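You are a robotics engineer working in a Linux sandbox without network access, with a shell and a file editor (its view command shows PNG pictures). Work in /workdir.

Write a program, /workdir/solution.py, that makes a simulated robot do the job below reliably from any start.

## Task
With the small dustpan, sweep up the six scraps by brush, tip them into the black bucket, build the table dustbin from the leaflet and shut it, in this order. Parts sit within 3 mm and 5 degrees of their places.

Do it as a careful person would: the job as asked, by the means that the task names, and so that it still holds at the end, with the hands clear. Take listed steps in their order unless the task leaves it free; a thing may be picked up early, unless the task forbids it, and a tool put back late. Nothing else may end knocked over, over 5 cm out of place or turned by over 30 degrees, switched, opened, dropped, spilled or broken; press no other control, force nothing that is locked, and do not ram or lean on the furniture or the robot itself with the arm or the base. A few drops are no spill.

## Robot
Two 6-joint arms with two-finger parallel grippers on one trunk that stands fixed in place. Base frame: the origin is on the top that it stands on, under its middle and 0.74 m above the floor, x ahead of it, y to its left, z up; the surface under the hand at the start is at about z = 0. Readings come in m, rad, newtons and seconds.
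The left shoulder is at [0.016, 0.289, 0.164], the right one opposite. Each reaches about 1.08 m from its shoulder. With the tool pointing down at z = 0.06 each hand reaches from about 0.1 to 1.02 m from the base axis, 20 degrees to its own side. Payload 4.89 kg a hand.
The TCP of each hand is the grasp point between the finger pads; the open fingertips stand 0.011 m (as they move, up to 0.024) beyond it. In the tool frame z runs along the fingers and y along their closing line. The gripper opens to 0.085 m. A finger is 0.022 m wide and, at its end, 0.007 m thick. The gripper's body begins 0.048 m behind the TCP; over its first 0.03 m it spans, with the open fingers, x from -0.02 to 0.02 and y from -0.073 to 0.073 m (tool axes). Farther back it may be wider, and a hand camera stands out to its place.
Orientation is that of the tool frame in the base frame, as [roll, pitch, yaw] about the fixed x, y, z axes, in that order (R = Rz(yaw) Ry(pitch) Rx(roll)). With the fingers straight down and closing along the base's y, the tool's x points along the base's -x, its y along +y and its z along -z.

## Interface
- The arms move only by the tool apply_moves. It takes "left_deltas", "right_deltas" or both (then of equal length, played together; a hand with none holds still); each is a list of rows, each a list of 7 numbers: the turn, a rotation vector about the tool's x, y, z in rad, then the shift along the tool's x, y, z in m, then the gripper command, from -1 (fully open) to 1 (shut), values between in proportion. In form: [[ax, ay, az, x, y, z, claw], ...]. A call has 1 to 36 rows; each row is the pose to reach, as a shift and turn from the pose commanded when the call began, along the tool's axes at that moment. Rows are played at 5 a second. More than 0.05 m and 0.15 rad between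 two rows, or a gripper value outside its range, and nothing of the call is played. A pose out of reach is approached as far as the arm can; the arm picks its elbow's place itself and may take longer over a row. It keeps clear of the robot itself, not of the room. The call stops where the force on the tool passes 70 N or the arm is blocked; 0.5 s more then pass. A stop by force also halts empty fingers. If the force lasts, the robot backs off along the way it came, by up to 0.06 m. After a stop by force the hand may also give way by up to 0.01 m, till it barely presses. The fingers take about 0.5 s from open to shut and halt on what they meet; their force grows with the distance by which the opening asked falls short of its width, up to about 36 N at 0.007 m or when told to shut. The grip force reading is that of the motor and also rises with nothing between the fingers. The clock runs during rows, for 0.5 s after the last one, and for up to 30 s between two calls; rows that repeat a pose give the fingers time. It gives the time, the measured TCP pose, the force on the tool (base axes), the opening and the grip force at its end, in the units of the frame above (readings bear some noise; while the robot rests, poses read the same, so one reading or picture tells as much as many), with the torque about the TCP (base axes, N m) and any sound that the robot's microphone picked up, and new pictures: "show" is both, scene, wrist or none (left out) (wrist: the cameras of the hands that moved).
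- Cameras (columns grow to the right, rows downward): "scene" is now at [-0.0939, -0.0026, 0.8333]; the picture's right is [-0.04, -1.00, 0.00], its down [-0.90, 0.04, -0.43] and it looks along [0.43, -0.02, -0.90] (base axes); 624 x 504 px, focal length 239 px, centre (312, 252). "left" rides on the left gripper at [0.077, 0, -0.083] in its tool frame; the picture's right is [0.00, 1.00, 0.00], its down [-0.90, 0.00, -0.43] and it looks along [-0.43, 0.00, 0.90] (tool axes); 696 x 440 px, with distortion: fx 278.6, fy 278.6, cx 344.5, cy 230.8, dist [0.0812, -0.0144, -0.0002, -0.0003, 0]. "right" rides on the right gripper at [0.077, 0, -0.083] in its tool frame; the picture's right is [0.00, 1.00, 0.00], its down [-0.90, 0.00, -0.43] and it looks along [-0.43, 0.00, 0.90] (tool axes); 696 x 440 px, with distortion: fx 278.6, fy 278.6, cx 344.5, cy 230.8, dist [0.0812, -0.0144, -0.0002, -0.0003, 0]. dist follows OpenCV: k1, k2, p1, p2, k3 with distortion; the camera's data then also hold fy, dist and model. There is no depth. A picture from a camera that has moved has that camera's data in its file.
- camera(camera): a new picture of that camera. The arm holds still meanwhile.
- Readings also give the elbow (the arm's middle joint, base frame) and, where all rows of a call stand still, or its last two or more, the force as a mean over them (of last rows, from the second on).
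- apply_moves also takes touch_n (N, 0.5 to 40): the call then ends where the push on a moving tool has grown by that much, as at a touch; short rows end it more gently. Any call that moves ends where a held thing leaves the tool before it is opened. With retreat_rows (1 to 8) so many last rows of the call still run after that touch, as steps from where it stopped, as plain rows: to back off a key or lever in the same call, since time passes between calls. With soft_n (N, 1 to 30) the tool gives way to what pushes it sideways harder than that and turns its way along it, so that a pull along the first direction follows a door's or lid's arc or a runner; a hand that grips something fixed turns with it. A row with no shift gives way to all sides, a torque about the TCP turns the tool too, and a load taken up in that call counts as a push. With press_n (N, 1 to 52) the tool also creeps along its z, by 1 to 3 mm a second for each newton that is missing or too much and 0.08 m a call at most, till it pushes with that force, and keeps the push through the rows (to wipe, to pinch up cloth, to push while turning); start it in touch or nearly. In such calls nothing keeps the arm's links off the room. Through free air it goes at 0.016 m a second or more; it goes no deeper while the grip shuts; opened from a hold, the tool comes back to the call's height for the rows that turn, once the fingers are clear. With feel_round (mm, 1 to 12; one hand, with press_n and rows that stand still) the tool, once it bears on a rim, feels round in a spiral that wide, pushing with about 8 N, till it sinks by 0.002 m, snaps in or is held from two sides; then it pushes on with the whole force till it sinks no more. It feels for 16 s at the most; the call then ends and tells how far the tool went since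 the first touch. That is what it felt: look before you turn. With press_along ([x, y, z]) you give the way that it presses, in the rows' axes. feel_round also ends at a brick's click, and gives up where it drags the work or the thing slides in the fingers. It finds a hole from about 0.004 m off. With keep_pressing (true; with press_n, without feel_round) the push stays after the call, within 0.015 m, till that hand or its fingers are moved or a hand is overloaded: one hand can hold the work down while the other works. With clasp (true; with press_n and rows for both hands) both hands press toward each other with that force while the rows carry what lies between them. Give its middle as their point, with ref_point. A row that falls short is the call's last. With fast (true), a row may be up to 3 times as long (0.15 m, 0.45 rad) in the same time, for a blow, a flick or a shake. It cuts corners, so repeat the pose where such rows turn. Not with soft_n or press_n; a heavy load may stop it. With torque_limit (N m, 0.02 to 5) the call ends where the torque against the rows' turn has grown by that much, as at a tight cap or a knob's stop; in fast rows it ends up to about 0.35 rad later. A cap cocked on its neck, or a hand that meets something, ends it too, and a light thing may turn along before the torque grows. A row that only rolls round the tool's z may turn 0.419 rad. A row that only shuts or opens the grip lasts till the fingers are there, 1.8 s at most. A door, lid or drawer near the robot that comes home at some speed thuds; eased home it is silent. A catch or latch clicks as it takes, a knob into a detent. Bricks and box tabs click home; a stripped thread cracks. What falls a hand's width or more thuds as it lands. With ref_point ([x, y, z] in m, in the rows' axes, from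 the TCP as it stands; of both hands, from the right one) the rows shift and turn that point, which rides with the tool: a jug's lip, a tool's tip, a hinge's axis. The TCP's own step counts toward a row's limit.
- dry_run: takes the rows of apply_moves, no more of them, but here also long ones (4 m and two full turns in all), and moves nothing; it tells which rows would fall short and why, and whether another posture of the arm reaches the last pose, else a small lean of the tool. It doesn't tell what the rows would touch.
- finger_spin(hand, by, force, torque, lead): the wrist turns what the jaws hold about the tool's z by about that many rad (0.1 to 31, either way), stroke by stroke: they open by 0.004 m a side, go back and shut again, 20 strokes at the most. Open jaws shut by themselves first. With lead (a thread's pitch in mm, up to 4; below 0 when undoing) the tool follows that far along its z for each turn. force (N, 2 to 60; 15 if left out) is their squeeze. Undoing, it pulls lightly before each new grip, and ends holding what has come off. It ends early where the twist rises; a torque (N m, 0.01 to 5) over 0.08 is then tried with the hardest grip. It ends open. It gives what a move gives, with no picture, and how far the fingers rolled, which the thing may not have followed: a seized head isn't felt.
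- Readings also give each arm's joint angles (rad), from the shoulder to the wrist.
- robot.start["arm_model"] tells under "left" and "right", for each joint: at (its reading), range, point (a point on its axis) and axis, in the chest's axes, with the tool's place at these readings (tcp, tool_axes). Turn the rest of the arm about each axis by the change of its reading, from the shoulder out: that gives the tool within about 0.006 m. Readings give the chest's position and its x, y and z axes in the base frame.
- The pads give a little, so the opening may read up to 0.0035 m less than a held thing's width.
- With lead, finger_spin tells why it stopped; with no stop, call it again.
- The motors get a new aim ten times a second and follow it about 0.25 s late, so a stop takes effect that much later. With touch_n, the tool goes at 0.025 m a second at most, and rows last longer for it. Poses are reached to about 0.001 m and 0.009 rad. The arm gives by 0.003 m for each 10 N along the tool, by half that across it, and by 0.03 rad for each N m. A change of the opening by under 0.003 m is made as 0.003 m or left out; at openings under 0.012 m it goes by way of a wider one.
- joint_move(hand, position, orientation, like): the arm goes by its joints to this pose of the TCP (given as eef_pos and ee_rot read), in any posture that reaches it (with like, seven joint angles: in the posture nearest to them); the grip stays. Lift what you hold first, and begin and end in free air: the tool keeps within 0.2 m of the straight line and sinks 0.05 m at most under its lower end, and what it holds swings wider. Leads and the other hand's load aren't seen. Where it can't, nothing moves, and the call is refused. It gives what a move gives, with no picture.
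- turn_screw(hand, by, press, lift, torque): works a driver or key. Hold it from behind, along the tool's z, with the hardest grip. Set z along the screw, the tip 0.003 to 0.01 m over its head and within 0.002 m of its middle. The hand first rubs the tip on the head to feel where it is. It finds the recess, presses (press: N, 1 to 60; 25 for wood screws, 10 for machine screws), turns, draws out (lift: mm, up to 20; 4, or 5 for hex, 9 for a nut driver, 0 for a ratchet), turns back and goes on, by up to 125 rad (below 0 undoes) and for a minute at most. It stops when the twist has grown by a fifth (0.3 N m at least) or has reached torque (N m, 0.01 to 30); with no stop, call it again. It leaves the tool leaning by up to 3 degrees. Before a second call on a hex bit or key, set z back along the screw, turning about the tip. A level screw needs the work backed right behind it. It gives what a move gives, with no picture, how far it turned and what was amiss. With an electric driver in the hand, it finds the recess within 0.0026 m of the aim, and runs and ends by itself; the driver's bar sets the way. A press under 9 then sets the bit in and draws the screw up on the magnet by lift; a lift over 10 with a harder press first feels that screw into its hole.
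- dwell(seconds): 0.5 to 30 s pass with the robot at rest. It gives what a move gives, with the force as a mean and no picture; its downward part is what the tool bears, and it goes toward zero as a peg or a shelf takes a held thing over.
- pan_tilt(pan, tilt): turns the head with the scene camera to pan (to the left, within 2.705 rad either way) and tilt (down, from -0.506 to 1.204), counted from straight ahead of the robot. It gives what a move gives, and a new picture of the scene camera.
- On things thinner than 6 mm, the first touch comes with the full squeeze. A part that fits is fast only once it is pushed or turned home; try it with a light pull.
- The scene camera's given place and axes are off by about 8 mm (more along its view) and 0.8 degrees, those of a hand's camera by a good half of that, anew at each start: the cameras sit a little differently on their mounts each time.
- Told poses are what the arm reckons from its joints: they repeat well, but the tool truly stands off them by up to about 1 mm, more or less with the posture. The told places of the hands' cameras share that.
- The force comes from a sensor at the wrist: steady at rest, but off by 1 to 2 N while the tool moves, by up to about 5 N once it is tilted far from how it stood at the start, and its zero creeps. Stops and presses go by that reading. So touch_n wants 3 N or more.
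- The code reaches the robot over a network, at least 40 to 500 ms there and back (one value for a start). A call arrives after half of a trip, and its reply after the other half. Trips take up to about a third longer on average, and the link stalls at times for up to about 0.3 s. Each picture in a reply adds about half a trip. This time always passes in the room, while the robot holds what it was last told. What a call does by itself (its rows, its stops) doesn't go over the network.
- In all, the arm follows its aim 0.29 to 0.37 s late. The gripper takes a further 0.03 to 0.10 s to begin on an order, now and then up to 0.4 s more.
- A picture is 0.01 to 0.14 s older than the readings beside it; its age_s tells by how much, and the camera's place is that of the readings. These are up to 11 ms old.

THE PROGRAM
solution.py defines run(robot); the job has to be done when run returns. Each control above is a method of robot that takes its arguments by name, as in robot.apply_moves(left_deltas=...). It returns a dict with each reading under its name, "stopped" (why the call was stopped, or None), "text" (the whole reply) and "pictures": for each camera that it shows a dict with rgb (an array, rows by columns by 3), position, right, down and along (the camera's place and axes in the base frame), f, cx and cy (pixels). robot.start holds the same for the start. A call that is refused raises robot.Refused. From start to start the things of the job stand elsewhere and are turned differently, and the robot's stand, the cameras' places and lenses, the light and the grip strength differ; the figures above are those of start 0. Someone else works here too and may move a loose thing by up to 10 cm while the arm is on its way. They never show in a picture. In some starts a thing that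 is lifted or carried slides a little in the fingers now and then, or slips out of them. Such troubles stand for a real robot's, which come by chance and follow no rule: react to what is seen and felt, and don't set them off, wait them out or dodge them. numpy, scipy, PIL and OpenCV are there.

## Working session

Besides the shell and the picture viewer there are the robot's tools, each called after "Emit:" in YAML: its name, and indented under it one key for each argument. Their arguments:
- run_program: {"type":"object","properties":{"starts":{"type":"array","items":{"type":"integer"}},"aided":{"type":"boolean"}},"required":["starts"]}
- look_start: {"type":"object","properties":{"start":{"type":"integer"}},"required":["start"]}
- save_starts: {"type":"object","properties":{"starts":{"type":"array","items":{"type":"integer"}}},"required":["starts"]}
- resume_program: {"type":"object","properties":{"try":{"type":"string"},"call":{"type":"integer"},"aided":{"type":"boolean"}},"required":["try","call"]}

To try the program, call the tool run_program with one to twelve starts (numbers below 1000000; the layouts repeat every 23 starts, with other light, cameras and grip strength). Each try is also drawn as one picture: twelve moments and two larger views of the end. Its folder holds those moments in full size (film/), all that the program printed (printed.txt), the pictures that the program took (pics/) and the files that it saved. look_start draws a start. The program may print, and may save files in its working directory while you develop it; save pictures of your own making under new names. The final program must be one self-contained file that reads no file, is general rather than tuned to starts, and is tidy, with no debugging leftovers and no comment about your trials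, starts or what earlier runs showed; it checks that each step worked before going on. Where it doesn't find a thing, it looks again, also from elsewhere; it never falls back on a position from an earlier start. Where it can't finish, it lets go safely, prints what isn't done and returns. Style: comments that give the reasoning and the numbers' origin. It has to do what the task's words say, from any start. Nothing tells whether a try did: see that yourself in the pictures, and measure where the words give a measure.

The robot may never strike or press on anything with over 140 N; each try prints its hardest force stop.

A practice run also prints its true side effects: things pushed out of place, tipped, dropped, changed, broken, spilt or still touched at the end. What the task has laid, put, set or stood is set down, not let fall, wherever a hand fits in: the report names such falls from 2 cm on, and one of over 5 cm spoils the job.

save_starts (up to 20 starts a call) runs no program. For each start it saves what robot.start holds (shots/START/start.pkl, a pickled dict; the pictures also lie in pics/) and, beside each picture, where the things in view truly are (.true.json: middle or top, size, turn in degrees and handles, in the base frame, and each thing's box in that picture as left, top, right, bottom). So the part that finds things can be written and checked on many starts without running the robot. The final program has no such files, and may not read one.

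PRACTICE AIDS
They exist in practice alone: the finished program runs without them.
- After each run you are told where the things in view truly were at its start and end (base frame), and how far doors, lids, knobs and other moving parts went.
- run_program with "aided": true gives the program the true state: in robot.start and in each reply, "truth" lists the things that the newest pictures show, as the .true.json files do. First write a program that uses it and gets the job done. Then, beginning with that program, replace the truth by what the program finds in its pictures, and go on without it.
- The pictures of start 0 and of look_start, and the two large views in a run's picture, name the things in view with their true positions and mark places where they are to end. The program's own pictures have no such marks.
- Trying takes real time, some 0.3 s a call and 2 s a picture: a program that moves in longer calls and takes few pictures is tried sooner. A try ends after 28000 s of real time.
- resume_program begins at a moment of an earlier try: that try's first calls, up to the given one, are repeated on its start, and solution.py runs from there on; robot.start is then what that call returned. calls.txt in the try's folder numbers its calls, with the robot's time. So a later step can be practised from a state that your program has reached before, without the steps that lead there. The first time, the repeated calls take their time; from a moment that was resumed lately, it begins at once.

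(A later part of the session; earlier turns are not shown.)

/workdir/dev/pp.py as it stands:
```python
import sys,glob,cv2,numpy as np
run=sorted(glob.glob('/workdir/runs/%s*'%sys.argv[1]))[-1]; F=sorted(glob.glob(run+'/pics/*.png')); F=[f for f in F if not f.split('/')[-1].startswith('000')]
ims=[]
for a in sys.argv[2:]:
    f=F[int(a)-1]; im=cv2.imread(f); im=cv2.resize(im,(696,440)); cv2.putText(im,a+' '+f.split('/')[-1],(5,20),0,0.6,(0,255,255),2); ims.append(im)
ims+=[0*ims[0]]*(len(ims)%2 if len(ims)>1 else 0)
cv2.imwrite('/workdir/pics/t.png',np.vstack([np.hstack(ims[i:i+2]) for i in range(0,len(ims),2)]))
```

```bash
cd /workdir && cat src/64*.py
```

```text
# ---------------------------------------------------------------------------------------
# Taking things up and putting them down.
# ---------------------------------------------------------------------------------------

# The poses that a thing is to go through, whether it is let go at the last one, and a cost.
Track = collections.namedtuple("Track", "poses lets_go cost")
Way = collections.namedtuple("Way", "cost hand grasp track")
BACK = 0.07          # from how far a hand comes along its fingers, and looks first
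LETTING_GO = 0.007   # by how much the fingers open to let go
DETOUR = 2.0         # the cost of setting a thing down on the way, to take it anew


def lowering(goal, entry=0.0, cost=0.0):
    """The track straight down to a goal, for a thing that meets its seat this far above it."""
    return Track([shift(z=height) @ goal for height in (entry + 0.025, entry / 2 + 0.008, 0)], True, cost)


class Handler(Watcher):
    """Chooses hand and grasp for each purpose. Where none will do, it first clears away what
    is in the way, or sets the thing down elsewhere to take it anew."""

    def __init__(self, robot):
        super().__init__(robot)
        self.reserved = {}      # places that must stay free, as lists of twins of things
        self.grasp = {hand: None for hand in HANDS}
        self.origin = {hand: None for hand in HANDS}      # where a hand's load was taken from
        self.homes = {}         # where the tools stood before the robot took them

    def costs(self, hand, grasps, track, things, coming=False):
        """What it costs to hold a thing by each of these grasps along a track; infinite where
        the robot has no room. A hand that is coming is opened wider than one that lets go."""
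        if not grasps:
            return np.zeros(0)
        poses, widths, openings = (np.array(column) for column in list(zip(*grasps))[:3])
        trials = [(pose, 0, widths) for pose in track.poses]
        if track.lets_go:
            trials = [(track.poses[-1], back, openings if coming else widths + LETTING_GO)
                      for back in (0, 0.012, 0.035, BACK)] + trials
        least, alive = np.full(len(grasps), 0.005), np.arange(len(grasps))
        for pose, back, _ in trials:
            alive = alive[joints(hand, pose @ poses[alive] @ shift(z=-back))[1] > 0] if len(alive) else alive
        for pose, back, gaps in trials:
            if len(alive):
                slack = self.slack(hand, pose @ poses[alive] @ shift(z=-back), gaps[alive], things, WORK).min(1)
                least[alive] = np.minimum(least[alive], slack)
                alive = alive[slack > 0]
        tools = track.poses[-1] @ poses[alive]
        costs = np.full(len(grasps), np.inf)
        costs[alive] = (track.cost + 0.8 * lean_of(tools) ** 2 + 80 * (0.005 - least[alive])
                        + norm(tools[:, :3, 3] - SHOULDER * MIRROR[hand]) ** 2)
        return costs

    def holds(self, thing, tracks, things, coming=False):
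        """For each empty hand, the grasps that suit one of the tracks."""
        found = {}
        for hand in HANDS:
            grasps = [] if self.load[hand] else grasps_of(thing.name)
            costs = np.min([self.costs(hand, grasps, track, things, coming) for track in tracks], 0)
            found[hand] = [grasps[i] for i in np.flatnonzero(np.isfinite(costs))]
        return found

    def ways(self, thing, tracks, whim=0.0):
        """The ways to take a thing from where it is along one of the tracks, the best first.
        With a whim, chance has a say, so that a way that failed is not tried over and over."""
        ways, things = [], self.others(thing)
        for hand, grasps in self.holds(thing, [lowering(thing.pose)], things, coming=True).items():
            taking = self.costs(hand, grasps, lowering(thing.pose), things, coming=True) + [grasp.cost for grasp in grasps]
            for track in tracks if grasps else ():
                costs = taking + self.costs(hand, grasps, track, things) + whim * RANDOM.random(len(grasps))
                ways += [Way(costs[i], hand, grasps[i], track) for i in np.argsort(costs)[:3] if np.isfinite(costs[i])]
        return sorted(ways, key=lambda way: way.cost)

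    def has_room(self, thing, hand, grasp, track):
        """Whether the other arm can keep out of the way while a hand takes a thing along a track."""
        load = apply(inverse(thing.pose @ grasp.pose), thing.points())
        busy = thinned(figure(hand, np.array(track.poses) @ grasp.pose, grasp.opening, load))
        return not self.in_the_way(OTHER[hand], busy) or bool(self.parkings(OTHER[hand], busy))

    def best_way(self, thing, tracks, whim=0.0):
        """The best way for which there is room, and a route from the thing to the track; or None."""
        here = lowering(thing.pose)
        for way in self.ways(thing, tracks, whim)[:8]:
            _, hand, grasp, track = way
            if self.has_room(thing, hand, grasp, track) and self.has_room(thing, hand, grasp, here) and self.route(
                    hand, here.poses[0] @ grasp.pose, track.poses[0] @ grasp.pose, grasp.width, self.others(thing),
                    apply(inverse(thing.pose @ grasp.pose), thing.points())):
                return way
        return None

    def effort(self, thing, tracks):
        """The cost of taking a thing along one of the tracks, if need be after a detour."""
        if way := self.best_way(thing, tracks):
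            return way.cost
        for hand, track in itertools.product(HANDS, tracks):
            costs = self.costs(hand, grasps_of(thing.name), track, self.others(thing))
            if np.isfinite(costs.min()) and self.has_room(thing, hand, grasps_of(thing.name)[costs.argmin()], track):
                return 1 + DETOUR + costs.min()
        return np.inf

    @contextlib.contextmanager
    def supposing(self, moved=(), gone=()):
        """For planning: some things stand at other poses for the time being, and some are gone."""
        things, poses = self.things, [(thing, thing.pose.copy()) for thing, _ in moved]
        self.things = self.others(*gone)
        try:
            for thing, pose in moved:
                thing.put(pose)
            yield
        finally:
            self.things = things
            for thing, pose in poses:
                thing.put(pose)

    def blockers(self, thing, test):
        """The fewest loose things that have to go for a test to succeed; none, if that would not help."""
        found = sorted((other for other in self.others(thing) if other.loose), key=lambda other: -other.shape.radius)
        for other in [None] + found:
            fewer = [blocker for blocker in found if blocker is not other]
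            with self.supposing(gone=fewer):
                if test():
                    found = fewer
                elif other is None:
                    return []
        return found

    def free_places(self, thing, rests=None, near=None, count=8):
        """Poses, the best first, in which a thing would stand well clear of the others and of the
        places kept free: so many for each of its rests and eight headings."""
        cell, near = 0.01, thing.middle() if near is None else near
        spots = np.moveaxis(np.mgrid[-0.1:0.8:cell, -0.75:0.75:cell, 0:1][..., 0], 0, -1)
        room = np.minimum(-outside(*(np.abs(apply(inverse(self.table.pose), spots)[..., :2]) - (0.38, 0.62)).transpose(2, 0, 1)),
                          from_feet(spots) - 0.06)
        for other in self.in_sight(thing) + [twin for twins in self.reserved.values() for twin in twins]:
            # A hand needs more room beside a tall thing.
            room = np.minimum(room, other.room(spots) - 0.2 * min(other.shape.high[2], 0.15))
        # Close to an arm's base, only the other arm can reach a thing.
        remote = norm(spots - near) + 3 * np.maximum(0.2 - from_feet(spots), 0)
        places, reach = [], math.ceil(thing.shape.radius / cell) + 1
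        for rest, eighth in itertools.product(rests or [self.attitude(thing)], range(-3, 5)):
            turned = turn(z=yaw_of(thing.pose @ inverse(rest)) + eighth * math.pi / 4) @ rest
            outline = np.rint(apply(turned, thing.shape.skin)[:, 1::-1] / cell).astype("i4") + reach
            covered = cv2.fillConvexPoly(np.zeros((2 * reach + 1,) * 2, "u1"), cv2.convexHull(outline), 1)
            spare = ndimage.minimum_filter(room, footprint=covered, mode="constant")
            cost = np.where(spare > 0.008, remote + 8 * np.maximum(0.05 - spare, 0) + 0.01 * abs(eighth), np.inf)
            for _ in range(count):
                best = np.unravel_index(cost.argmin(), cost.shape)
                if np.isfinite(cost[best]):
                    places.append((cost[best], shift(*spots[best]) @ turned))
                    cost[norm(spots - spots[best]) < 0.07] = np.inf
        return [pose for _, pose in sorted(places, key=lambda place: place[0])]

    def attitude(self, thing):
        """The thing's attitude of rest that is nearest to how it lies or hangs."""
        return max(KINDS[thing.name].rests, key=lambda rest: rest[2, :3] @ thing.pose[2, :3])

    def stage(self, thing, tracks, starts, ends):
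        """Where to set a thing down with one of the first grasps, to take it along the tracks with one
        of the second. Failing that, places where a clip at least lies more as it is needed."""
        things, found = self.others(thing), []
        for pose in self.free_places(thing, KINDS[thing.name].rests, near=np.array([0.33, 0.3 * thing.middle()[1], 0]), count=5):
            track = lowering(pose)
            putting = min(self.costs(hand, starts[hand], track, things).min(initial=np.inf) for hand in HANDS)
            if np.isfinite(putting):
                taking = min(self.costs(hand, ends[hand], track, things, True).min(initial=np.inf) for hand in HANDS)
                found.append((putting + taking + norm(pose[:2, 3] - thing.pose[:2, 3]), putting + tilt_of(pose), pose))
            if sum(np.isfinite(entry[0]) for entry in found) >= 16:
                break
        stages = []
        for cost, _, pose in sorted(found, key=lambda entry: entry[0]):
            with self.supposing([(thing, pose)]):
                if np.isfinite(cost) and len(stages) < 4 and self.best_way(thing, tracks):
                    stages.append(lowering(pose, cost=cost))
        return stages or [lowering(pose, cost=cost) for _, cost, pose in sorted(found, key=lambda entry: entry[1])[:4]
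                          if tilt_of(pose) < tilt_of(thing.pose) - 0.3]

    def take(self, thing, tracks, whim=0.0, depth=0):
        """Picks a thing up in a way that suits one of the tracks, and returns that way."""
        for _ in range(5):
            self.catch_up()
            if thing.name in TENONS and thing not in self.inspected:
                self.inspect(thing)
            if way := self.best_way(thing, tracks, whim):
                self.pick(thing, way)
                return way
            if depth > 2:
                break
            here, things = [lowering(thing.pose)], self.others(thing)
            starts, ends = self.holds(thing, here, things, coming=True), self.holds(thing, tracks, things)
            if any(starts.values()) and any(ends.values()) and (stages := self.stage(thing, tracks, starts, ends)):
                self.bring(thing, stages, depth=3)
                continue
            blockers = self.blockers(thing, lambda: self.best_way(thing, tracks))
            if not any(starts.values()):
                blockers = blockers or self.blockers(thing, lambda: any(self.holds(thing, here, self.others(thing), True).values()))
            if not blockers:
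                break
            self.reserved[thing] = [thing.twin(track.poses[-1]) for track in here + tracks[:1]]
            try:
                for blocker in blockers:
                    self.put_aside(blocker, depth + 1)
            finally:
                del self.reserved[thing]
        raise NoWay(f"no hand can take the {thing.name} as it is needed")

    def pick(self, thing, way):
        """Looks at the thing from just before it, and then grips and lifts it."""
        hand, grasp = way.hand, way.grasp
        self.travel(hand, thing.pose @ grasp.pose @ shift(z=-BACK), then=[thing.pose @ grasp.pose])
        self.grip(hand, grasp.opening)
        for _ in range(3):
            before = thing.pose.copy()
            if not self.follow_up(thing, [self.look(hand)], ON_TABLE):
                self.lose(thing)
                raise Trouble(f"the {thing.name} is not where it was")
            tool = thing.pose @ grasp.pose
            if self.slack(hand, line(tool @ shift(z=-BACK), tool, 0.01), grasp.opening, self.others(thing), WORK).min() < -0.003:
                raise Trouble(f"the {thing.name} lies too near another thing for this grasp")
            if apart(before @ grasp.pose, tool)[0] < 0.003 and apart(before, thing.pose)[1] < 0.05:
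                break
            self.glide(hand, tool @ shift(z=-BACK))
        self.glide(hand, tool @ shift(z=-0.04))
        touched = self.feel(hand, tool)
        if touched and apart(self.pose(hand), tool)[0] > 0.002:
            self.give_up_grip(hand, thing, grasp, "the fingers met something on their way to")
        # The pads give, so that the opening reads up to 3.5 mm less than the width.
        if not max(grasp.width - 0.0045, grasp.width / 3) < self.grip(hand, 0) < grasp.width + 0.003:
            self.give_up_grip(hand, thing, grasp, "the fingers did not close as they should on")
        # Closing centres the thing between the pads; across that it stays where it was.
        offset = (inverse(self.pose(hand)) @ tool)[:3, 3] * (1, 0, 1)
        if thing.name in ("pan", "brush") and thing not in self.homes:
            self.homes[thing] = thing.pose.copy()
            self.reserved[thing.name] = [thing.twin()]
        self.load[hand], self.hold[hand] = thing, shift(*offset) @ inverse(grasp.pose)
        self.grasp[hand], self.origin[hand] = grasp, thing.pose.copy()
        self.glide(hand, shift(z=0.025) @ self.pose(hand), 0.15)
        self.check_load(hand, self.look(hand))

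    def give_up_grip(self, hand, thing, grasp, reason):
        self.grip(hand, grasp.opening)
        self.glide(hand, self.pose(hand) @ shift(z=-BACK), 0.2)
        self.lose(thing)
        raise Trouble(f"{reason} the {thing.name}")

    def gripping(self, hand):
        return self.gap(hand) > max(self.grasp[hand].width - 0.0045, self.grasp[hand].width / 3)

    def check_load(self, hand, view):
        """Sees how a held thing sits. The pads fix it across them; along them it may slide,
        most readily downward, and turn about the closing line."""
        thing, tool = self.load[hand], view.fingers[0].pose
        if not self.gripping(hand):
            raise Trouble(f"the {thing.name} has slipped out of the fingers")
        pads = tool @ shift(z=tip_reach(self.gap(hand)) - 0.006)
        frame = flat(*pads[:2, 3], math.atan2(-tool[0, 1], tool[1, 1]), pads[2, 3])
        if not any(self.follow_up(thing, [view], scale * np.array([0.0012, 0.0004, 0.002, 0.012, 0.04, 0.012]), frame) for scale in (1, 3)):
            raise Trouble(f"the {thing.name} is not seen in the fingers as it was gripped")
        self.hold[hand] = inverse(tool) @ thing.pose

    def put(self, hand, track, base=None):
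        """Lowers the held thing along a track and lets go. With a base, the track is one on it."""
        thing = self.load[hand]
        above, goal = track.poses[0], track.poses[-1]
        self.travel(hand, above @ inverse(self.hold[hand]), then=[goal @ inverse(self.hold[hand])])
        for attempt in range(4):
            for _ in range(3):
                view = self.look(hand)
                self.check_load(hand, view)
                if base:
                    before = base.pose.copy()
                    self.follow_up(base, [view], (0.002, 0.002, 0.0005, 0, 0, 0.02))
                    above, goal = (base.pose @ inverse(before) @ pose for pose in (above, goal))
                distance, angle = apart(thing.pose, above)
                if distance < 0.003 and angle < 0.04:
                    break
                self.glide(hand, above @ inverse(self.hold[hand]))
            # After a miss, try a little beside the place that the picture tells.
            beside = shift(*(attempt > 0) * 0.0015 * np.array([math.cos(2.1 * attempt), math.sin(2.1 * attempt)]))
            self.glide(hand, shift(z=-0.018) @ beside @ above @ inverse(self.hold[hand]), 0.2)
            self.feel(hand, shift(z=-0.001) @ beside @ goal @ inverse(self.hold[hand]), 0.002)
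            if thing.pose[2, 3] < goal[2, 3] + (0.003 if base else 0.006):
                self.let_go(hand, goal)
                return
            self.glide(hand, shift(z=above[2, 3] - thing.pose[2, 3]) @ self.pose(hand), 0.2)
        raise Trouble(f"the {thing.name} does not go down into its place")

    def let_go(self, hand, goal):
        thing, self.load[hand] = self.load[hand], None
        self.grip(hand, self.grasp[hand].width + LETTING_GO)
        self.follow(hand, np.array([self.pose(hand) @ shift(z=-back) for back in (0.015, BACK)]), 0.25)
        thing.put(goal)

    def bring(self, thing, tracks, depth=0):
        """Takes a thing to a place on the table, and sees that it stands there."""
        def once(whim):
            way = self.take(thing, tracks, whim, depth)
            self.put(way.hand, way.track)
            if not self.follow_up(thing, [self.look(way.hand)], ON_TABLE):
                self.lose(thing)
                raise Trouble(f"the {thing.name} did not stay where it was put")
        self.persist(once)

    def put_aside(self, thing, depth=0):
        places = [pose for pose in self.free_places(thing, count=6) if apart(pose, thing.pose)[0] > 0.05]
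        if not places:
            raise NoWay(f"there is no free place for the {thing.name}")
        self.bring(thing, [lowering(pose, cost=i / 40) for i, pose in enumerate(places[:32])], depth)

    def persist(self, step, tries=5):
        """Repeats a step until it works, emptying the hands in between."""
        for attempt in range(tries):
            try:
                return step(0.25 * attempt)
            except Trouble as trouble:
                print(f"Trouble: {trouble}.")
                self.empty_hands()
                if attempt == tries - 1 or isinstance(trouble, NoWay) and attempt > 0:
                    raise

    def empty_hands(self):
        """Sets down what the hands hold; what they have lost is to be looked for."""
        for hand in HANDS:
            thing = self.load[hand]
            if thing and self.gripping(hand):
                self.set_down(hand)
            if thing:
                self.load[hand] = None
                thing.put(flat(*thing.middle()[:2], yaw_of(thing.pose)) @ self.attitude(thing))
                self.lose(thing)

    def set_down(self, hand):
        """Lowers the held thing onto the table, if it can be where it was taken from."""
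        thing, grasp = self.load[hand], self.grasp[hand]._replace(pose=inverse(self.hold[hand]))
        things, origin = self.others(thing), self.origin[hand]
        on_table = apply(origin, thing.shape.skin)[:, 2].min() < 0.003
        for pose in [origin] * int(on_table) + self.free_places(thing, count=20):
            track = lowering(pose)
            if np.isfinite(self.costs(hand, [grasp], track, things)[0]):
                with contextlib.suppress(NoWay):
                    self.travel(hand, track.poses[0] @ grasp.pose, then=[pose @ grasp.pose])
                    self.feel(hand, shift(z=-0.01) @ pose @ grasp.pose, 0.002)
                    return self.let_go(hand, pose)
        raise Stuck(f"there is no place to set the {thing.name} down")

    def put_back(self, tool):
        """Returns a tool to where it stood, if need be by way of another grasp."""
        tracks = [lowering(self.homes[tool] @ turn(z=yaw), cost=abs(yaw)) for yaw in (0, -0.2, 0.2)]
        for hand in HANDS:
            if self.load[hand] is tool:
                if np.isfinite(self.costs(hand, [self.grasp[hand]], tracks[0], self.others(tool))[0]):
                    self.put(hand, tracks[0])
                    if not self.follow_up(tool, [self.look(hand)], ON_TABLE):
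                        self.lose(tool)
                self.empty_hands()
        if tool in self.missing or not self.at_home(tool):
            self.bring(tool, tracks)

    def stow(self, tool):
        """A tool that cannot go back to its place just now can still do so at the end."""
        try:
            self.put_back(tool)
        except Trouble as trouble:
            print(f"Trouble: {trouble}.")
            self.empty_hands()

    def at_home(self, tool):
        """The task allows 5 cm and 30 degrees; half of that counts here."""
        return same_place(tool.name, tool.pose, self.homes[tool], 0.025, 15 * DEG)

    def tidy_up(self):
        for tool in self.homes:
            if not self.at_home(tool):
                self.put_back(tool)

    def stand_clear(self):
        """Ends with empty hands, well away from the work."""
        with contextlib.suppress(Trouble, Stuck):
            self.empty_hands()
        for hand in HANDS:
            with contextlib.suppress(Trouble):
                self.travel(hand, WAITING[hand])
```

```bash
cd /workdir && cat src/70*.py; cat dev/e2.py; python3 dev/pp.py 029 11
```

```text
# ---------------------------------------------------------------------------------------
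# Sweeping. The pan stands on the table before the scraps. Strokes are given in the pan's
# frame, as rows of x, y and heading of the brush; heading 0 leads straight into the pan.
# ---------------------------------------------------------------------------------------

SCRAPS, SCRAP_RADIUS = 6, 0.009
BRISTLES = np.array([0.0385, 0.014])      # half their width and depth
MOUTH, DEEPEST = -0.03, 0.042             # where the brush runs straight from, and where it stops


def strokes_from(starts, headings):
    """Strokes that curve from these starts to the pan's mouth and then run straight in."""
    mouth, t = np.array([0, MOUTH]), np.linspace(0, 1, 40)[:, None, None]
    starts = np.minimum(starts, (np.inf, MOUTH - 0.015))
    handle = 0.4 * norm(mouth - starts)[:, None]
    second, third = starts + handle * np.column_stack([-np.sin(headings), np.cos(headings)]), mouth - handle * (0, 1)
    curve = (1 - t) ** 3 * starts + 3 * t * (1 - t) ** 2 * second + 3 * t * t * (1 - t) * third + t ** 3 * mouth
    places = np.concatenate([curve, np.linspace(mouth, (0, DEEPEST), 19)[1:, None] + 0 * starts])
    way = np.gradient(places, axis=0)
    return np.dstack([places, np.arctan2(-way[..., 0], way[..., 1])]).transpose(1, 0, 2)


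def bearing_of(scraps):
    """The heading that pushes scraps toward the pan's mouth."""
    return np.arctan2(scraps[:, 0], np.maximum(-scraps[:, 1], 0.02))


def strokes_for(scraps, turned=1.0, back=0.04, aside=0.0):
    """A stroke for each scrap, which begins so far behind it."""
    headings = bearing_of(scraps) * turned
    sine, cosine = np.sin(headings), np.cos(headings)
    return strokes_from(scraps + np.column_stack([back * sine + aside * cosine, aside * sine - back * cosine]), headings)


def brush_poses(pan, stroke):
    """The bristles pass 2 mm over the table, and rise with the 3 mm of the pan's ramp."""
    return np.array([pan @ flat(x, y, heading, np.interp(y, (-0.02, 0.005), (0.002, 0.005))) for x, y, heading in stroke])


def beside_brush(spots, rows):
    """Where spots (stroke, spot, xy) lie across and along the brush, and those two directions."""
    side = np.column_stack([np.cos(rows[:, 2]), np.sin(rows[:, 2])])[:, None]
    ahead = side[..., ::-1] * (-1, 1)
    return dot(spots - rows[:, None, :2], side), dot(spots - rows[:, None, :2], ahead), side, ahead


def brushed(spots, strokes):
    """Where scraps (stroke, scrap, xy) end up, if they are discs that the brush and each other push."""
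    for rows in strokes.transpose(1, 0, 2):
        across, along, side, ahead = beside_brush(spots, rows)
        forward, sideways = BRISTLES[1] + SCRAP_RADIUS - along, BRISTLES[0] + SCRAP_RADIUS - np.abs(across)
        met = (forward > 0) & (along > -BRISTLES[1]) & (sideways > 0)
        glancing = sideways < 0.8 * SCRAP_RADIUS
        spots = spots + (met * ~glancing * forward)[..., None] * ahead + (met * glancing * sideways * np.sign(across))[..., None] * side
        between = spots[:, :, None] - spots[:, None]
        spots = spots + (between * (np.maximum(2 * SCRAP_RADIUS / (norm(between) + 1e-6) - 1, 0) / 2)[..., None]).sum(2)
    return spots


def work_left(spots):
    """About how many more strokes' worth each scrap is. One that is wider of the middle than
    0.046 m at the lip fouls the pan's wall, and one beside the pan is lost for this round."""
    x, y = np.abs(spots[..., 0]), spots[..., 1]
    wide = np.maximum(x - 0.025 - 0.6 * np.maximum(MOUTH - y, 0), 0)
    return np.where((y > 0.03) & (x < 0.046), 0, 1 + 30 * np.minimum(wide, 0.05) + 2 * ((y > -0.012) & (x > 0.046)))


def floor_of(pan, view):
    floor = apply(pan.pose, np.mgrid[-0.048:0.0485:MM, 0.024:0.094:MM, 0.005:0.006].T[0])
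    shown = ~hidden(floor.reshape(-1, 3), view.camera[:3, 3], [pan] + view.fingers).reshape(floor.shape[:2])
    return sample(view.tones, view.pixels(floor)), shown & view.inside(view.pixels(floor))


BLOT = 9


def blot_on(pan, view):
    tones, shown = floor_of(pan, view)
    return 0


class Sweeper(Handler):
    """Sweeps the scraps into the pan and tips them into the bucket."""

    def scraps(self):
        return [thing for thing in self.things if thing.name == "scrap"]

    def litter(self, views, middle, size, least):
        return Chart(views, middle, size, 0.002).litter(self.table, self.in_sight(*self.scraps()), least)

    def look_for_scraps(self, spot, count, pan=None):
        """Looks closely at the table round a spot, and notes the scraps that lie there now, and
        where the pan stands, which a stroke may have shoved."""
        views = self.look_at(spot, 0.27, count, (15, 30, 45))
        if not views:
            return
        if pan and not self.follow_up(pan, views, ON_TABLE) and not self.follow_up(pan, views, 3 * np.array(ON_TABLE)):
            self.find(pan)
        found = [place for place in self.litter(views, spot[:2], 0.4, 0.6) if norm(place - spot) < 0.17]
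        self.things = self.others(*[scrap for scrap in self.scraps() if norm(scrap.pose[:3, 3] - spot) < 0.17])
        self.things += [Thing("scrap", SCRAP, shift(*place)) for place in found]

    def find_scraps(self, views):
        """Whatever looks like a scrap in pictures of the whole table gets a closer look."""
        self.things = self.others(*self.scraps())
        suspects = np.array(self.litter(views, self.table.pose[:2, 3], (0.78, 1.28), 0.55)).reshape(-1, 3)
        for _ in range(6):
            if len(suspects) and len(self.scraps()) < SCRAPS:
                spot = suspects[norm(suspects - suspects[0]) < 0.14].mean(0)
                self.look_for_scraps(spot, 3)
                suspects = suspects[norm(suspects - spot) > 0.14]

    def pan_places(self, heap):
        """Where the pan could stand for a heap of scraps: a cost, its pose, poses that the brush
        would pass through and the loose things that are in the way of either."""
        pan, brush = self.named("pan"), self.named("brush")
        things = self.others(pan, brush, *self.scraps())
        for heading, gap, aside in itertools.product(np.arange(0, 360, 15) * DEG, (0.035, 0.06), (0, -0.02, 0.02)):
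            spots = apply(turn(z=-heading), heap)
            pose = turn(z=heading) @ shift((spots[:, 0].min() + spots[:, 0].max()) / 2 + aside, spots[:, 1].max() + gap)
            spots, under = apply(inverse(pose), heap)[:, :2], apply(pose, PAN.skin)
            on_table = (np.abs(apply(inverse(self.table.pose), under)[:, :2]) < (0.39, 0.64)).all()
            if not on_table or distance_to([brush] + self.scraps(), under, 0.02).min() < 0.008 or from_feet(under).min() < 0.015:
                continue
            # Beside the robot's feet a scrap has to be taken with the end of the brush.
            keys = []
            for spot in spots:
                options = [brush_poses(pose, strokes_for(spot[None], aside=off)[0, :40:13]) for off in (0, -0.022, 0.022)]
                keys += [poses for poses in options if from_feet(carried(poses, BRUSH.skin[::3])).min() > 0.008][:1]
            if keys:
                cost = 0.5 * work_left(spots).sum() + np.abs(bearing_of(spots)).max() + 3 * (len(spots) - len(keys))
                keys = np.concatenate(keys + [brush_poses(pose, [(0, DEEPEST, 0)])])
                swept = np.concatenate([under, carried(keys, BRUSH.skin[::3]).reshape(-1, 3)])
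                met = [thing for thing in things if distance_to([thing], swept, 0.02).min() < 0.008]
                if all(thing.loose for thing in met):
                    yield cost + sum(0.4 + 8 * thing.shape.radius for thing in met), pose, keys, met

    def plan_sweep(self, heap):
        """The best of the pan's places at which the hands can work: its pose, the brush's tracks
        and the things to be cleared away. None, if there is none."""
        pan, brush = self.named("pan"), self.named("brush")
        least, best = np.inf, None
        for cost, pose, keys, met in sorted(self.pan_places(heap), key=lambda place: place[0]):
            tracks = [Track(np.array([shift(z=0.04) @ keys[0], *keys]) @ turn(z=flip), False, 0) for flip in FLIPS]
            for thing, use, moved in ((pan, [lowering(pose)], []), (brush, tracks, [(pan, pose)])):
                with self.supposing(moved, met + self.scraps()):
                    cost += self.effort(thing, use) if cost < least else 0
            if cost < least:
                least, best = cost, (pose, tracks, met)
        return best

    def tipping(self, bucket):
        """The tracks that tip the pan over a long wall of a bucket at this pose. The lip, 110 mm
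        wide, stays 7 mm over the mouth of 112 by 92 mm, and a little short of its middle."""
        return [Track([bucket @ flat(0, 0, flip, 0.121 + height) @ shift(y=0.01) @ turn(x=angle * DEG) for angle, height in
                       ((-8, 0.035), (0, 0.004), (15, 0), (30, 0), (45, 0), (60, 0), (72, 0))], False, 0) for flip in FLIPS]

    def ready_bucket(self):
        """Moves the bucket if the pan cannot be tipped into it where it stands."""
        pan, bucket = self.named("pan"), self.named("bucket")

        def effort(pose):
            with self.supposing([(bucket, pose)], self.scraps()):
                tracks = [track for track in self.tipping(pose)
                          if distance_to(self.others(pan, bucket), carried(np.array(track.poses), PAN.skin), 0.03).min() > 0.01]
                return self.effort(pan, tracks) if tracks else np.inf

        if effort(bucket.pose) > DETOUR + 1:
            places = sorted(((effort(pose), pose) for pose in self.free_places(bucket, near=np.array([0.35, 0.1, 0]), count=6)),
                            key=lambda place: place[0])
            if np.isinf(places[0][0]):
                raise NoWay("there is no place for the bucket at which the pan could be tipped")
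            self.bring(bucket, [lowering(pose, cost=cost) for cost, pose in places[:8] if np.isfinite(cost)])

    def stroke(self, hand, flip):
        """Makes the stroke that promises to leave the least work. Returns whether there was one."""
        pan, brush = self.named("pan"), self.load[hand]
        spots = apply(inverse(pan.pose), [scrap.pose[:3, 3] for scrap in self.scraps()])[:, :2]
        near = spots[(norm(spots) < 0.3) & (spots[:, 1] < 0.01)]
        if not len(near):
            return False
        count = 500
        strokes = strokes_for(near[RANDOM.integers(len(near), size=count)], *RANDOM.uniform((0, 0.032, -0.028), (1.8, 0.06, 0.028), (count, 3)).T)
        # The brush must come down beside the scraps, for it flicks away one that it lands on.
        across, along = beside_brush(spots[None], strokes[:, 0])[:2]
        strokes = strokes[outside(np.abs(across) - BRISTLES[0], np.abs(along) - BRISTLES[1]).min(1) > SCRAP_RADIUS + 0.007]
        # The scraps' places are known to some 3 mm, so each stroke is tried on several guesses.
        left = np.mean([work_left(brushed(spots + RANDOM.normal(0, 0.003, spots.shape) + 0 * strokes[:, :1, :2], strokes)).sum(1)
                        for _ in range(4)], 0)
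        cost = left + 0.25 * np.abs(np.diff(strokes[..., 2])).sum(1)
        things, load = self.others(brush, *self.scraps()), self.load_points(hand)
        for i in [i for i in np.argsort(cost) if left[i] < work_left(spots).sum() - 0.3][:80]:
            tools = brush_poses(pan.pose, strokes[i]) @ turn(z=flip) @ inverse(self.hold[hand])
            before = np.concatenate([[shift(z=0.035) @ tools[0]], tools[:40:3]])
            if (self.slack(hand, tools[::3], self.gap(hand), things, WORK).min() > 0
                    and distance_to(things, carried(before, load), 0.02).min() > 0.005 and from_feet(carried(before, load)).min() > 0.005):
                try:
                    self.travel(hand, before[0], then=tools[::8])
                except NoWay:
                    continue
                self.check_load(hand, self.look(hand))
                tools = brush_poses(pan.pose, strokes[i]) @ turn(z=flip) @ inverse(self.hold[hand])
                self.glide(hand, tools[0], 0.2)
                self.follow(hand, tools[1:], 0.2)
                # Backing off first frees the bristles, so that they lift no scrap.
                self.glide(hand, pan.pose @ shift(0, -0.012, 0.002) @ inverse(pan.pose) @ tools[-1], 0.15)
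                self.glide(hand, shift(z=0.06) @ self.pose(hand), 0.3)
                return True
        return False

    def brush_in(self, tracks, whim):
        """Strokes and looks in turn, for as long as that gets scraps into the pan."""
        pan, brush = self.named("pan"), self.named("brush")
        way = self.take(brush, tracks, whim)
        flip = math.pi * (way.track is tracks[1])
        for _ in range(10):
            self.look_for_scraps(apply(pan.pose, (0, -0.08, 0)), 2, pan)
            if not self.scraps() or not self.stroke(way.hand, flip):
                break
        self.stow(brush)

    def tip(self, whim):
        pan, bucket = self.named("pan"), self.named("bucket")
        way = self.take(pan, self.tipping(bucket.pose), whim)
        hand, poses = way.hand, np.array(way.track.poses)
        self.travel(hand, poses[0] @ inverse(self.hold[hand]), then=poses @ inverse(self.hold[hand]))
        view, before = self.look(hand), bucket.pose.copy()
        self.check_load(hand, view)
        if not self.follow_up(bucket, [view], ON_TABLE):
            self.lose(bucket)
            raise Trouble("the bucket is not where it was")
        tools = bucket.pose @ inverse(before) @ poses @ inverse(self.hold[hand])
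        # A shake along the pan's floor loosens what still clings.
        shake = shift(*0.008 * poses[-1][:3, 1]) @ tools[-1]
        for _ in range(3):
            self.follow(hand, lines(tools), 0.35)
            self.play(hand, [shake, tools[-1]] * 3 + [tools[-1]] * 2)
            self.follow(hand, lines(tools[::-1]), 0.7)
            view = self.look(hand)
            self.check_load(hand, view)
            if blot_on(pan, view) < BLOT:
                return
        raise Stuck("something stays in the pan")

    def set_up(self, _):
        """Clears the way to a heap of scraps and sets the pan before it. Returns the brush's tracks."""
        pan, brush = self.named("pan"), self.named("brush")
        self.catch_up()
        spots = np.array([scrap.pose[:3, 3] for scrap in self.scraps()])
        together = norm(spots[:, None] - spots) < 0.16
        plan = next(filter(None, map(self.plan_sweep, [spots[together[together.sum(1).argmax()]], *spots[:, None]])), None)
        if not plan:
            raise NoWay("there is no place from which to sweep the scraps up")
        pose, tracks, blockers = plan
        self.reserved["sweeping"] = [pan.twin(pose)] + [brush.twin(key) for key in tracks[0].poses]
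        for thing in blockers:
            self.put_aside(thing)
        self.bring(pan, [lowering(pose)])
        self.ready_bucket()
        return tracks

    def survey(self):
        self.find_scraps(super().survey())

    def sweep(self):
        if not self.scraps():
            self.find_scraps(self.scan())
        if not self.scraps():
            raise Stuck("no scraps are to be seen")
        for _ in range(5):
            tracks = self.persist(self.set_up)
            self.persist(functools.partial(self.brush_in, tracks))
            self.persist(self.tip)
            self.stow(self.named("pan"))
            del self.reserved["sweeping"]
            self.find_scraps(self.scan())
            if not self.scraps():
                return
        raise Stuck(f"{len(self.scraps())} scraps are still on the table")


pan,brush=job.named('pan'),job.named('brush'); job.things=job.others(*job.scraps()); job.claw['right']=1.0
pan.put(flat(0.3308,-0.2377,-162*DEG)); job.named('bucket').put(flat(0.540,-0.380,157*DEG))
g=[g for g in grasps_of('brush') if abs(g.pose[2,3]-0.055)<0.001 and g.pose[2,2]<-0.999][0]
job.load['right'],job.hold['right'],job.grasp['right']=brush,inverse(g.pose),g; brush.put(job.pose('right')@job.hold['right']); job.check_load('right',job.look('right'))
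job.homes[brush]=flat(0.4353,-0.1916,170*DEG); job.put_back(brush)
w=[w for w in job.ways(brush,[lowering(pan.pose@shift(0,-0.05,0.002))]) if w.hand=='left'][0]; job.pick(brush,w); job.travel('left',WAITING['left']@shift(0.1,-0.2,0.1))
G=[g for g in grasps_of('pan') if g.width>0.01 and abs(g.pose[1,2]+0.707)<0.01 and g.pose[2,0]>0 and g.pose[1,3]>0.135]
g=G[0]; job.pick(pan,Way(0,'right',g,lowering(pan.pose))); job.feel('right',shift(z=-0.026)@job.pose('right'),0.002,3); job.look('right'); L('pan',P(pan.pose)); pan.put(flat(*pan.pose[:2,3],yaw_of(pan.pose)))
L('READY')
def rows(*keys):
    return lines([pan.pose@shift(x*MM,y*MM,z*MM)@turn(z=flip)@inverse(job.hold['left']) for x,y,z in keys],0.004)
x=-12
for k in range(3):
    keys=[(x,-62,2),(x,-20,2),(x,5,5),(x,42,5)]
    for flip in FLIPS:
        R=rows((x,-62,40),*keys)
        if joints('left',R)[1].min()>0.1: break
    L('gap',ball_gaps(job.balls('left',R)[:,:LOAD_BALLS.start],job.balls('right')[0,:LOAD_BALLS.start]).min())
    job.travel('left',R[0],other_stays=True); job.check_load('left',job.look('left')); R=rows(*keys); job.glide('left',rows((x,-62,5),keys[0])[-1],0.3)
    for part in np.array_split(R,4): job.follow('left',part,0.2); L(np.round(job.reading['left_force'],1),np.round(job.reading['right_force'],1))
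    job.glide('left',pan.pose@shift(0,-0.012,0.002)@inverse(pan.pose)@R[-1],0.15); job.glide('left',pan.pose@shift(0,-0.1,0.06)@inverse(pan.pose)@R[-1],0.4); job.look('right')
    S=[np.round(apply(inverse(pan.pose),t['centre'])*1000) for t in _S['truth'] if 'crumb' in t['name'] or 'wrapper' in t['name']]; L('RESULT',S)
    if len(S)>1 and min(s[1] for s in S)>25: break
```

View /workdir/pics/t.png

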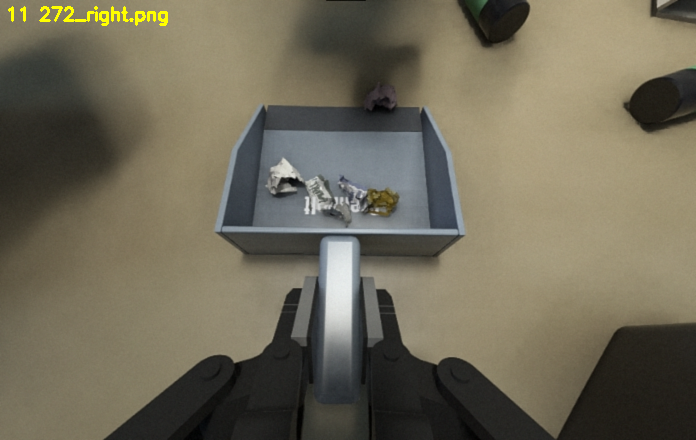

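```bash
cd /workdir && ./lg 029 | tail -30; cat src/80*.py
```

```text
# ---------------------------------------------------------------------------------------
# Building, in the order of the leaflet. Seats are poses in the plinth's frame, whose -y is
# the bin's front; the heights are those at which the parts come to rest.
# ---------------------------------------------------------------------------------------

FLOOR, LEDGE, SHELL_TOP, COLLAR_FOOT, CLIP_FOOT = 0.012, 0.046, 0.150, 0.140, 0.145
UNCLICKED = 0.001      # how much higher a part rests before it has clicked
COLLAR_TOP = COLLAR_FOOT + 0.03
# The spots on which the two hands press for each click. A part clicks only under a straight
# push, and the clips sit outside the bin's foot, so that the other hand must hold it down.
PRESS = {"shell": [[(side * 0.0635, 0, SHELL_TOP + UNCLICKED) for side in (-1, 1)],
                   [(0, side * 0.0535, SHELL_TOP + UNCLICKED) for side in (-1, 1)]],
         "collar": [[(side * 0.0595, 0, COLLAR_TOP + UNCLICKED) for side in (-1, 1)]],
         "hook": [[(-0.081, 0, CLIP_FOOT + 0.023), (0.0595, 0, COLLAR_TOP)]],
         "comb": [[(0.081, 0, CLIP_FOOT + 0.023), (-0.0595, 0, COLLAR_TOP)]],
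         "label": [[(side * 0.003, -0.074, CLIP_FOOT + 0.023), (side * 0.0595, 0.005, COLLAR_TOP)] for side in (-1, 1)]}
PUSHES = (5, 10, 15, 20, 25, 30)      # N a hand; the task gives 6 to 30 N for push fits


def finished_bin(site):
    """The outside of the finished bin, with its lid open, at this pose of the plinth."""
    collar, lid = Thing("collar", COLLAR, site @ shift(z=COLLAR_FOOT)), open_lid()
    lid.move(collar.pose)
    return [Thing("shell", SHELL, site @ shift(z=FLOOR)), collar, lid] + [
        Thing(name, KINDS[name].shape, site @ shift(z=CLIP_FOOT) @ frame) for name, frame in TENONS.items()]


def lid_strokes(site):
    """Tool paths on which the front edge of the shut fingertips leads the lid down, 95 mm from
    its hinge. They begin behind the open lid and end on the shut one."""
    hinge = site @ shift(z=COLLAR_FOOT) @ HINGE
    spots = [apply(turn(x=-angle), (0, -0.095, 0.001)) + (0, 0.011, 0) for angle in np.linspace(108, 0, 19) * DEG]
    return [np.array([hinge @ shift(*spot) @ turn(y=lean) @ turn(z=side * math.pi / 2) @ DOWN @ shift(z=-tip_reach(0)) for spot in spots])
            for lean in np.array([0, -15, 15]) * DEG for side in (-1, 1)]


class Builder(Sweeper):
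    """Builds the bin and shuts it."""

    def press_poses(self, name, site, things):
        """Poses in which the shut fingertips of both hands bear on a part's spots, or None. The hands
        lean apart by the same angle, so that their pushes cancel but for the downward part."""
        best = (np.inf, None)
        for spots, order, lean in itertools.product(PRESS[name], (1, -1), np.array([12, 18, 25]) * DEG):
            spots, options = apply(site, spots)[::order], []
            for hand, spot, away in zip(HANDS, spots, spots - spots[::-1]):
                leaning = flat(*spot[:2], math.atan2(away[1], away[0]), spot[2]) @ turn(y=lean) @ DOWN
                poses = np.array([leaning @ turn(z=roll) @ shift(z=-tip_reach(0)) for roll in np.arange(4) * math.pi / 2])
                free = np.min([self.slack(hand, poses @ shift(z=-back), 0, things, WORK).min(1) for back in (0.008, 0.04)], 0) > 0
                # Shut, the fingertips are 22 by 14 mm; they bear best with their long side across the lean.
                options.append([(0.3 * (i % 2 == 0) + 0.05 * abs(joints(hand, poses)[0][i, 5]), poses[i], figure(hand, poses[i:i + 1], 0)[0])
                                for i in np.flatnonzero(free)])
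            for left, right in itertools.product(*options):
                gap = ball_gaps(left[2], right[2])
                cost = left[0] + right[0] + 2 * lean + 20 * max(0.07 - gap, 0)
                if gap > ARMS_APART + 0.003 and cost < best[0]:
                    best = (cost, {"left": left[1], "right": right[1]})
        return best[1]

    def lid_stroke(self, site, things):
        """A hand and its path for shutting the lid, or None."""
        for path, hand in itertools.product(lid_strokes(site), HANDS):
            poses = np.concatenate([[shift(z=0.04) @ path[0]], path[:-1], [shift(z=0.05) @ path[-1]]])
            if self.slack(hand, poses, 0, [thing for thing in things if thing.name != "lid"], WORK).min() > 0:
                return hand, path
        return None

    def choose_site(self):
        """A pose for the plinth at which both hands can work on the bin, and the loose things that
        lie too near it. Best is the middle of the table, with the bin's front toward the robot."""
        plinth = self.named("plinth")
        outline = np.mgrid[-0.065:0.066:0.01, -0.055:0.056:0.01, 0:1].T.reshape(-1, 3)
        sites = [(-0.8, plinth.pose @ turn(z=flip)) for flip in FLIPS] + [
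            (0, flat(x, y, yaw * DEG)) for x in np.arange(0.2, 0.39, 0.02) for y in np.arange(-0.12, 0.13, 0.02) for yaw in (-90, -70, -110)]
        ranked = []
        for cost, site in sites:
            # The parts that go on after the shell must still be within reach beside it.
            near = [thing for thing in self.in_sight(plinth) if thing.room(apply(site, outline)).min()
                    < (0.05 if thing.name in TENONS else 0.008 if thing.name in ("roll", "pod", "lid") else 0.025)]
            near = [thing for thing in near if thing.name != "lid"]
            # The shoulders swing 0.22 m round the arms' columns, at the height of the bin.
            between = all(norm(site[:2, 3] - (SHOULDER * MIRROR[hand])[:2]) > 0.35 for hand in HANDS)
            if between and all(thing.loose for thing in near):
                cost += 4 * norm(site[:2, 3] - (0.29, 0)) + 0.8 * wrap(yaw_of(site) + math.pi / 2) ** 2
                ranked.append((cost + sum(0.6 + 3 * thing.shape.radius for thing in near), site, near))
        for _, site, near in sorted(ranked, key=lambda entry: entry[0])[:60]:
            fixed = [thing for thing in self.things if not thing.loose and thing.name != "lid"]
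            whole = finished_bin(site)
            if self.lid_stroke(site, fixed + whole) and all(
                    self.press_poses(name, site, fixed + (whole[:1] if name == "shell" else whole)) for name in PRESS):
                return site, near
        raise NoWay("there is no place at which both hands can build the bin")

    def lay_plinth(self):
        self.catch_up()
        plinth = self.named("plinth")
        site, near = self.choose_site()
        self.reserved["bin"] = [Thing("site", Shape([Prism(200, 180, 0, 150)]), site)]
        for thing in near:
            self.put_aside(thing)
        if not same_place("plinth", plinth.pose, site, 0.005, 0.1):
            self.bring(plinth, [lowering(site @ turn(z=flip)) for flip in FLIPS])
        plinth.pose = min((plinth.pose @ turn(z=flip) for flip in FLIPS), key=lambda pose: apart(pose, site)[1])
        plinth.loose = False

    def seat(self, thing, seats, entry, shorts=(0,), play=0.003):
        """Puts a part on the bin, at any of its seats, and sees that it lies there. It meets its seat
        at the entry height; where the fingers have no room it is let go one of the shorts above it."""
        plinth = self.named("plinth")

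        def once(whim):
            tracks = [lowering(plinth.pose @ shift(z=short) @ seat, entry - short, 100 * short) for seat in seats for short in shorts]
            way = self.take(thing, tracks, whim)
            seat = seats[[track is way.track for track in tracks].index(True) // len(shorts)]
            self.heard = ""
            self.put(way.hand, way.track, plinth)
            thing.put(plinth.pose @ seat)
            if not self.sits(thing, seat, [self.look(way.hand)], 0.0015, play) and not self.sits(
                    thing, seat, self.look_at(thing.middle(), 0.2, 3), 0.005, play):
                raise Trouble(f"the {thing.name} does not sit in its place")
            if thing.name in PRESS:
                thing.put(plinth.pose @ seat)

        self.persist(once)
        plinth.riders.append(thing)
        thing.loose = False

    def sits(self, thing, seat, views, doubt, play):
        """Whether the pictures show a part within the play (and the task's 5 degrees) of its seat."""
        plinth, tilt = self.named("plinth"), min(doubt / thing.shape.radius, 0.15)
        self.missing = [other for other in self.missing if other is not thing]
        self.follow_up(plinth, views, (0.0015, 0.0015, 0.0005, 0, 0, 0.02))
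        if not self.follow_up(thing, views, (doubt, doubt, doubt, tilt, tilt, tilt)):
            self.lose(thing)
            return False
        return same_place(thing.name, thing.pose, plinth.pose @ seat, play, 5 * DEG)

    def press(self, name):
        """Presses on a part's spots with both hands, harder step by step, until it clicks."""
        poses = self.press_poses(name, self.named("plinth").pose, self.things)
        if not poses:
            raise NoWay(f"the hands have no room to press the {name}")
        first, second = RANDOM.permutation(HANDS)
        for hand in (first, second):
            self.grip(hand, 0)
            self.travel(hand, poses[hand] @ shift(z=-0.04), then=[poses[hand]], other_stays=hand == second)
        for hand in HANDS:
            self.feel(hand, poses[hand] @ shift(z=-0.005), force=3)
        try:
            for push in PUSHES:
                self.send({hand: np.tile(np.eye(4), (8, 1, 1)) for hand in HANDS}, press_n=push)
                if "snap" in self.heard:
                    break
        finally:
            # Both let go together, or the one that stayed might tip the bin.
            self.send({hand: np.array([shift(z=-back) for back in (0.004, 0.012, 0.025, 0.045)]) for hand in HANDS})

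    def click(self, thing):
        def once(_):
            if "snap" not in self.heard:
                self.press(thing.name)
            if "snap" not in self.heard:
                self.follow_up(self.named("plinth"), self.look_at(thing.middle(), 0.25), ON_TABLE)
                raise Trouble(f"the {thing.name} does not click")
        self.persist(once, 3)
        thing.move(shift(z=-UNCLICKED))
        if "pop" in self.heard and thing.name != "shell":
            # A joint below has come apart; a push on the collar shuts both that there are.
            self.heard = ""
            self.press("collar")

    def lay_rolls(self):
        rolls = sorted((thing for thing in self.things if thing.name == "roll"), key=lambda roll: roll.middle()[1])
        places = sorted((-POCKET * MM, POCKET * MM), key=lambda x: apply(self.named("plinth").pose, (x, 0, 0))[1])
        for roll, x in zip(rolls, places):
            self.seat(roll, [flat(x, 0, flip, FLOOR + 0.0125) @ turn(y=rolled) @ shift(z=-0.0125)
                             for flip in FLIPS for rolled in np.array([0, -30, 30]) * DEG], 0.01, (0, 0.004))

    def lay_pod(self):
        self.seat(self.named("pod"), [flat(0, 0, yaw, FLOOR) for yaw in np.arange(0, 360, 30) * DEG], 0.01)

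    def fit_shell(self):
        self.seat(self.named("shell"), [flat(0, 0, flip, FLOOR + UNCLICKED) for flip in FLIPS], 0.01)
        self.click(self.named("shell"))

    def hang_bucket(self):
        # The bucket can slide 3 mm in the shell, but hoop and collar go over it only if it is near the middle.
        self.seat(self.named("bucket"), [flat(0, 0, flip, LEDGE) for flip in FLIPS], SHELL_TOP - LEDGE, play=0.002)

    def lay_hoop(self):
        # The inner finger would meet the bucket's rim, 2 mm below the hoop's top, before the hoop is down.
        self.seat(self.named("hoop"), [flat(0, 0, flip, SHELL_TOP) for flip in FLIPS], 0.01, (0.004, 0.006))

    def fit_collar(self):
        self.seat(self.named("collar"), [shift(z=COLLAR_FOOT + UNCLICKED)], 0.021)
        self.click(self.named("collar"))

    def fit_clip(self, name):
        self.seat(self.named(name), [shift(z=CLIP_FOOT + UNCLICKED) @ TENONS[name]], 0.015, (0.0015, 0.004))
        self.click(self.named(name))

    def shut_lid(self, whim):
        plinth, lid = self.named("plinth"), self.named("lid")
        self.follow_up(plinth, self.look_at(lid.pose[:3, 3], 0.28, 1), (0.003, 0.003, 0.001, 0, 0, 0.03))
        stroke = self.lid_stroke(plinth.pose, self.things)
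        if not stroke:
            raise NoWay("no hand has room to shut the lid")
        hand, path = stroke
        self.grip(hand, 0)
        self.travel(hand, shift(z=0.04) @ path[0], then=path)
        self.feel(hand, path[0])
        self.play(hand, lines(path[:-1], 0.005), touch_n=10)
        self.feel(hand, shift(z=-0.003) @ path[-1], 0.002, 4 + 8 * whim)
        self.glide(hand, shift(z=0.06) @ self.pose(hand))
        # Of all its angles, the lid is taken to stand at the one that suits the pictures best.
        hinge = self.named("collar").pose @ HINGE
        lid.put(hinge)
        views, fits = self.look_at(lid.middle(), 0.25, 2, (50,)), []
        for angle in np.arange(0, 100, 8) * DEG:
            lid.put(hinge @ turn(x=-angle))
            fits.append((fit(lid, views, self.in_sight(), (0.001, 0.001, 0.001, 0.05, 0, 0), hinge)[0], lid.pose.copy()))
        lid.put(max(fits, key=lambda entry: entry[0])[1])
        if apart(lid.pose, hinge)[1] > 4 * DEG:
            raise Trouble("the lid still stands open")

cat: /workdir/runs/029/log.txt: No such file or directory
```

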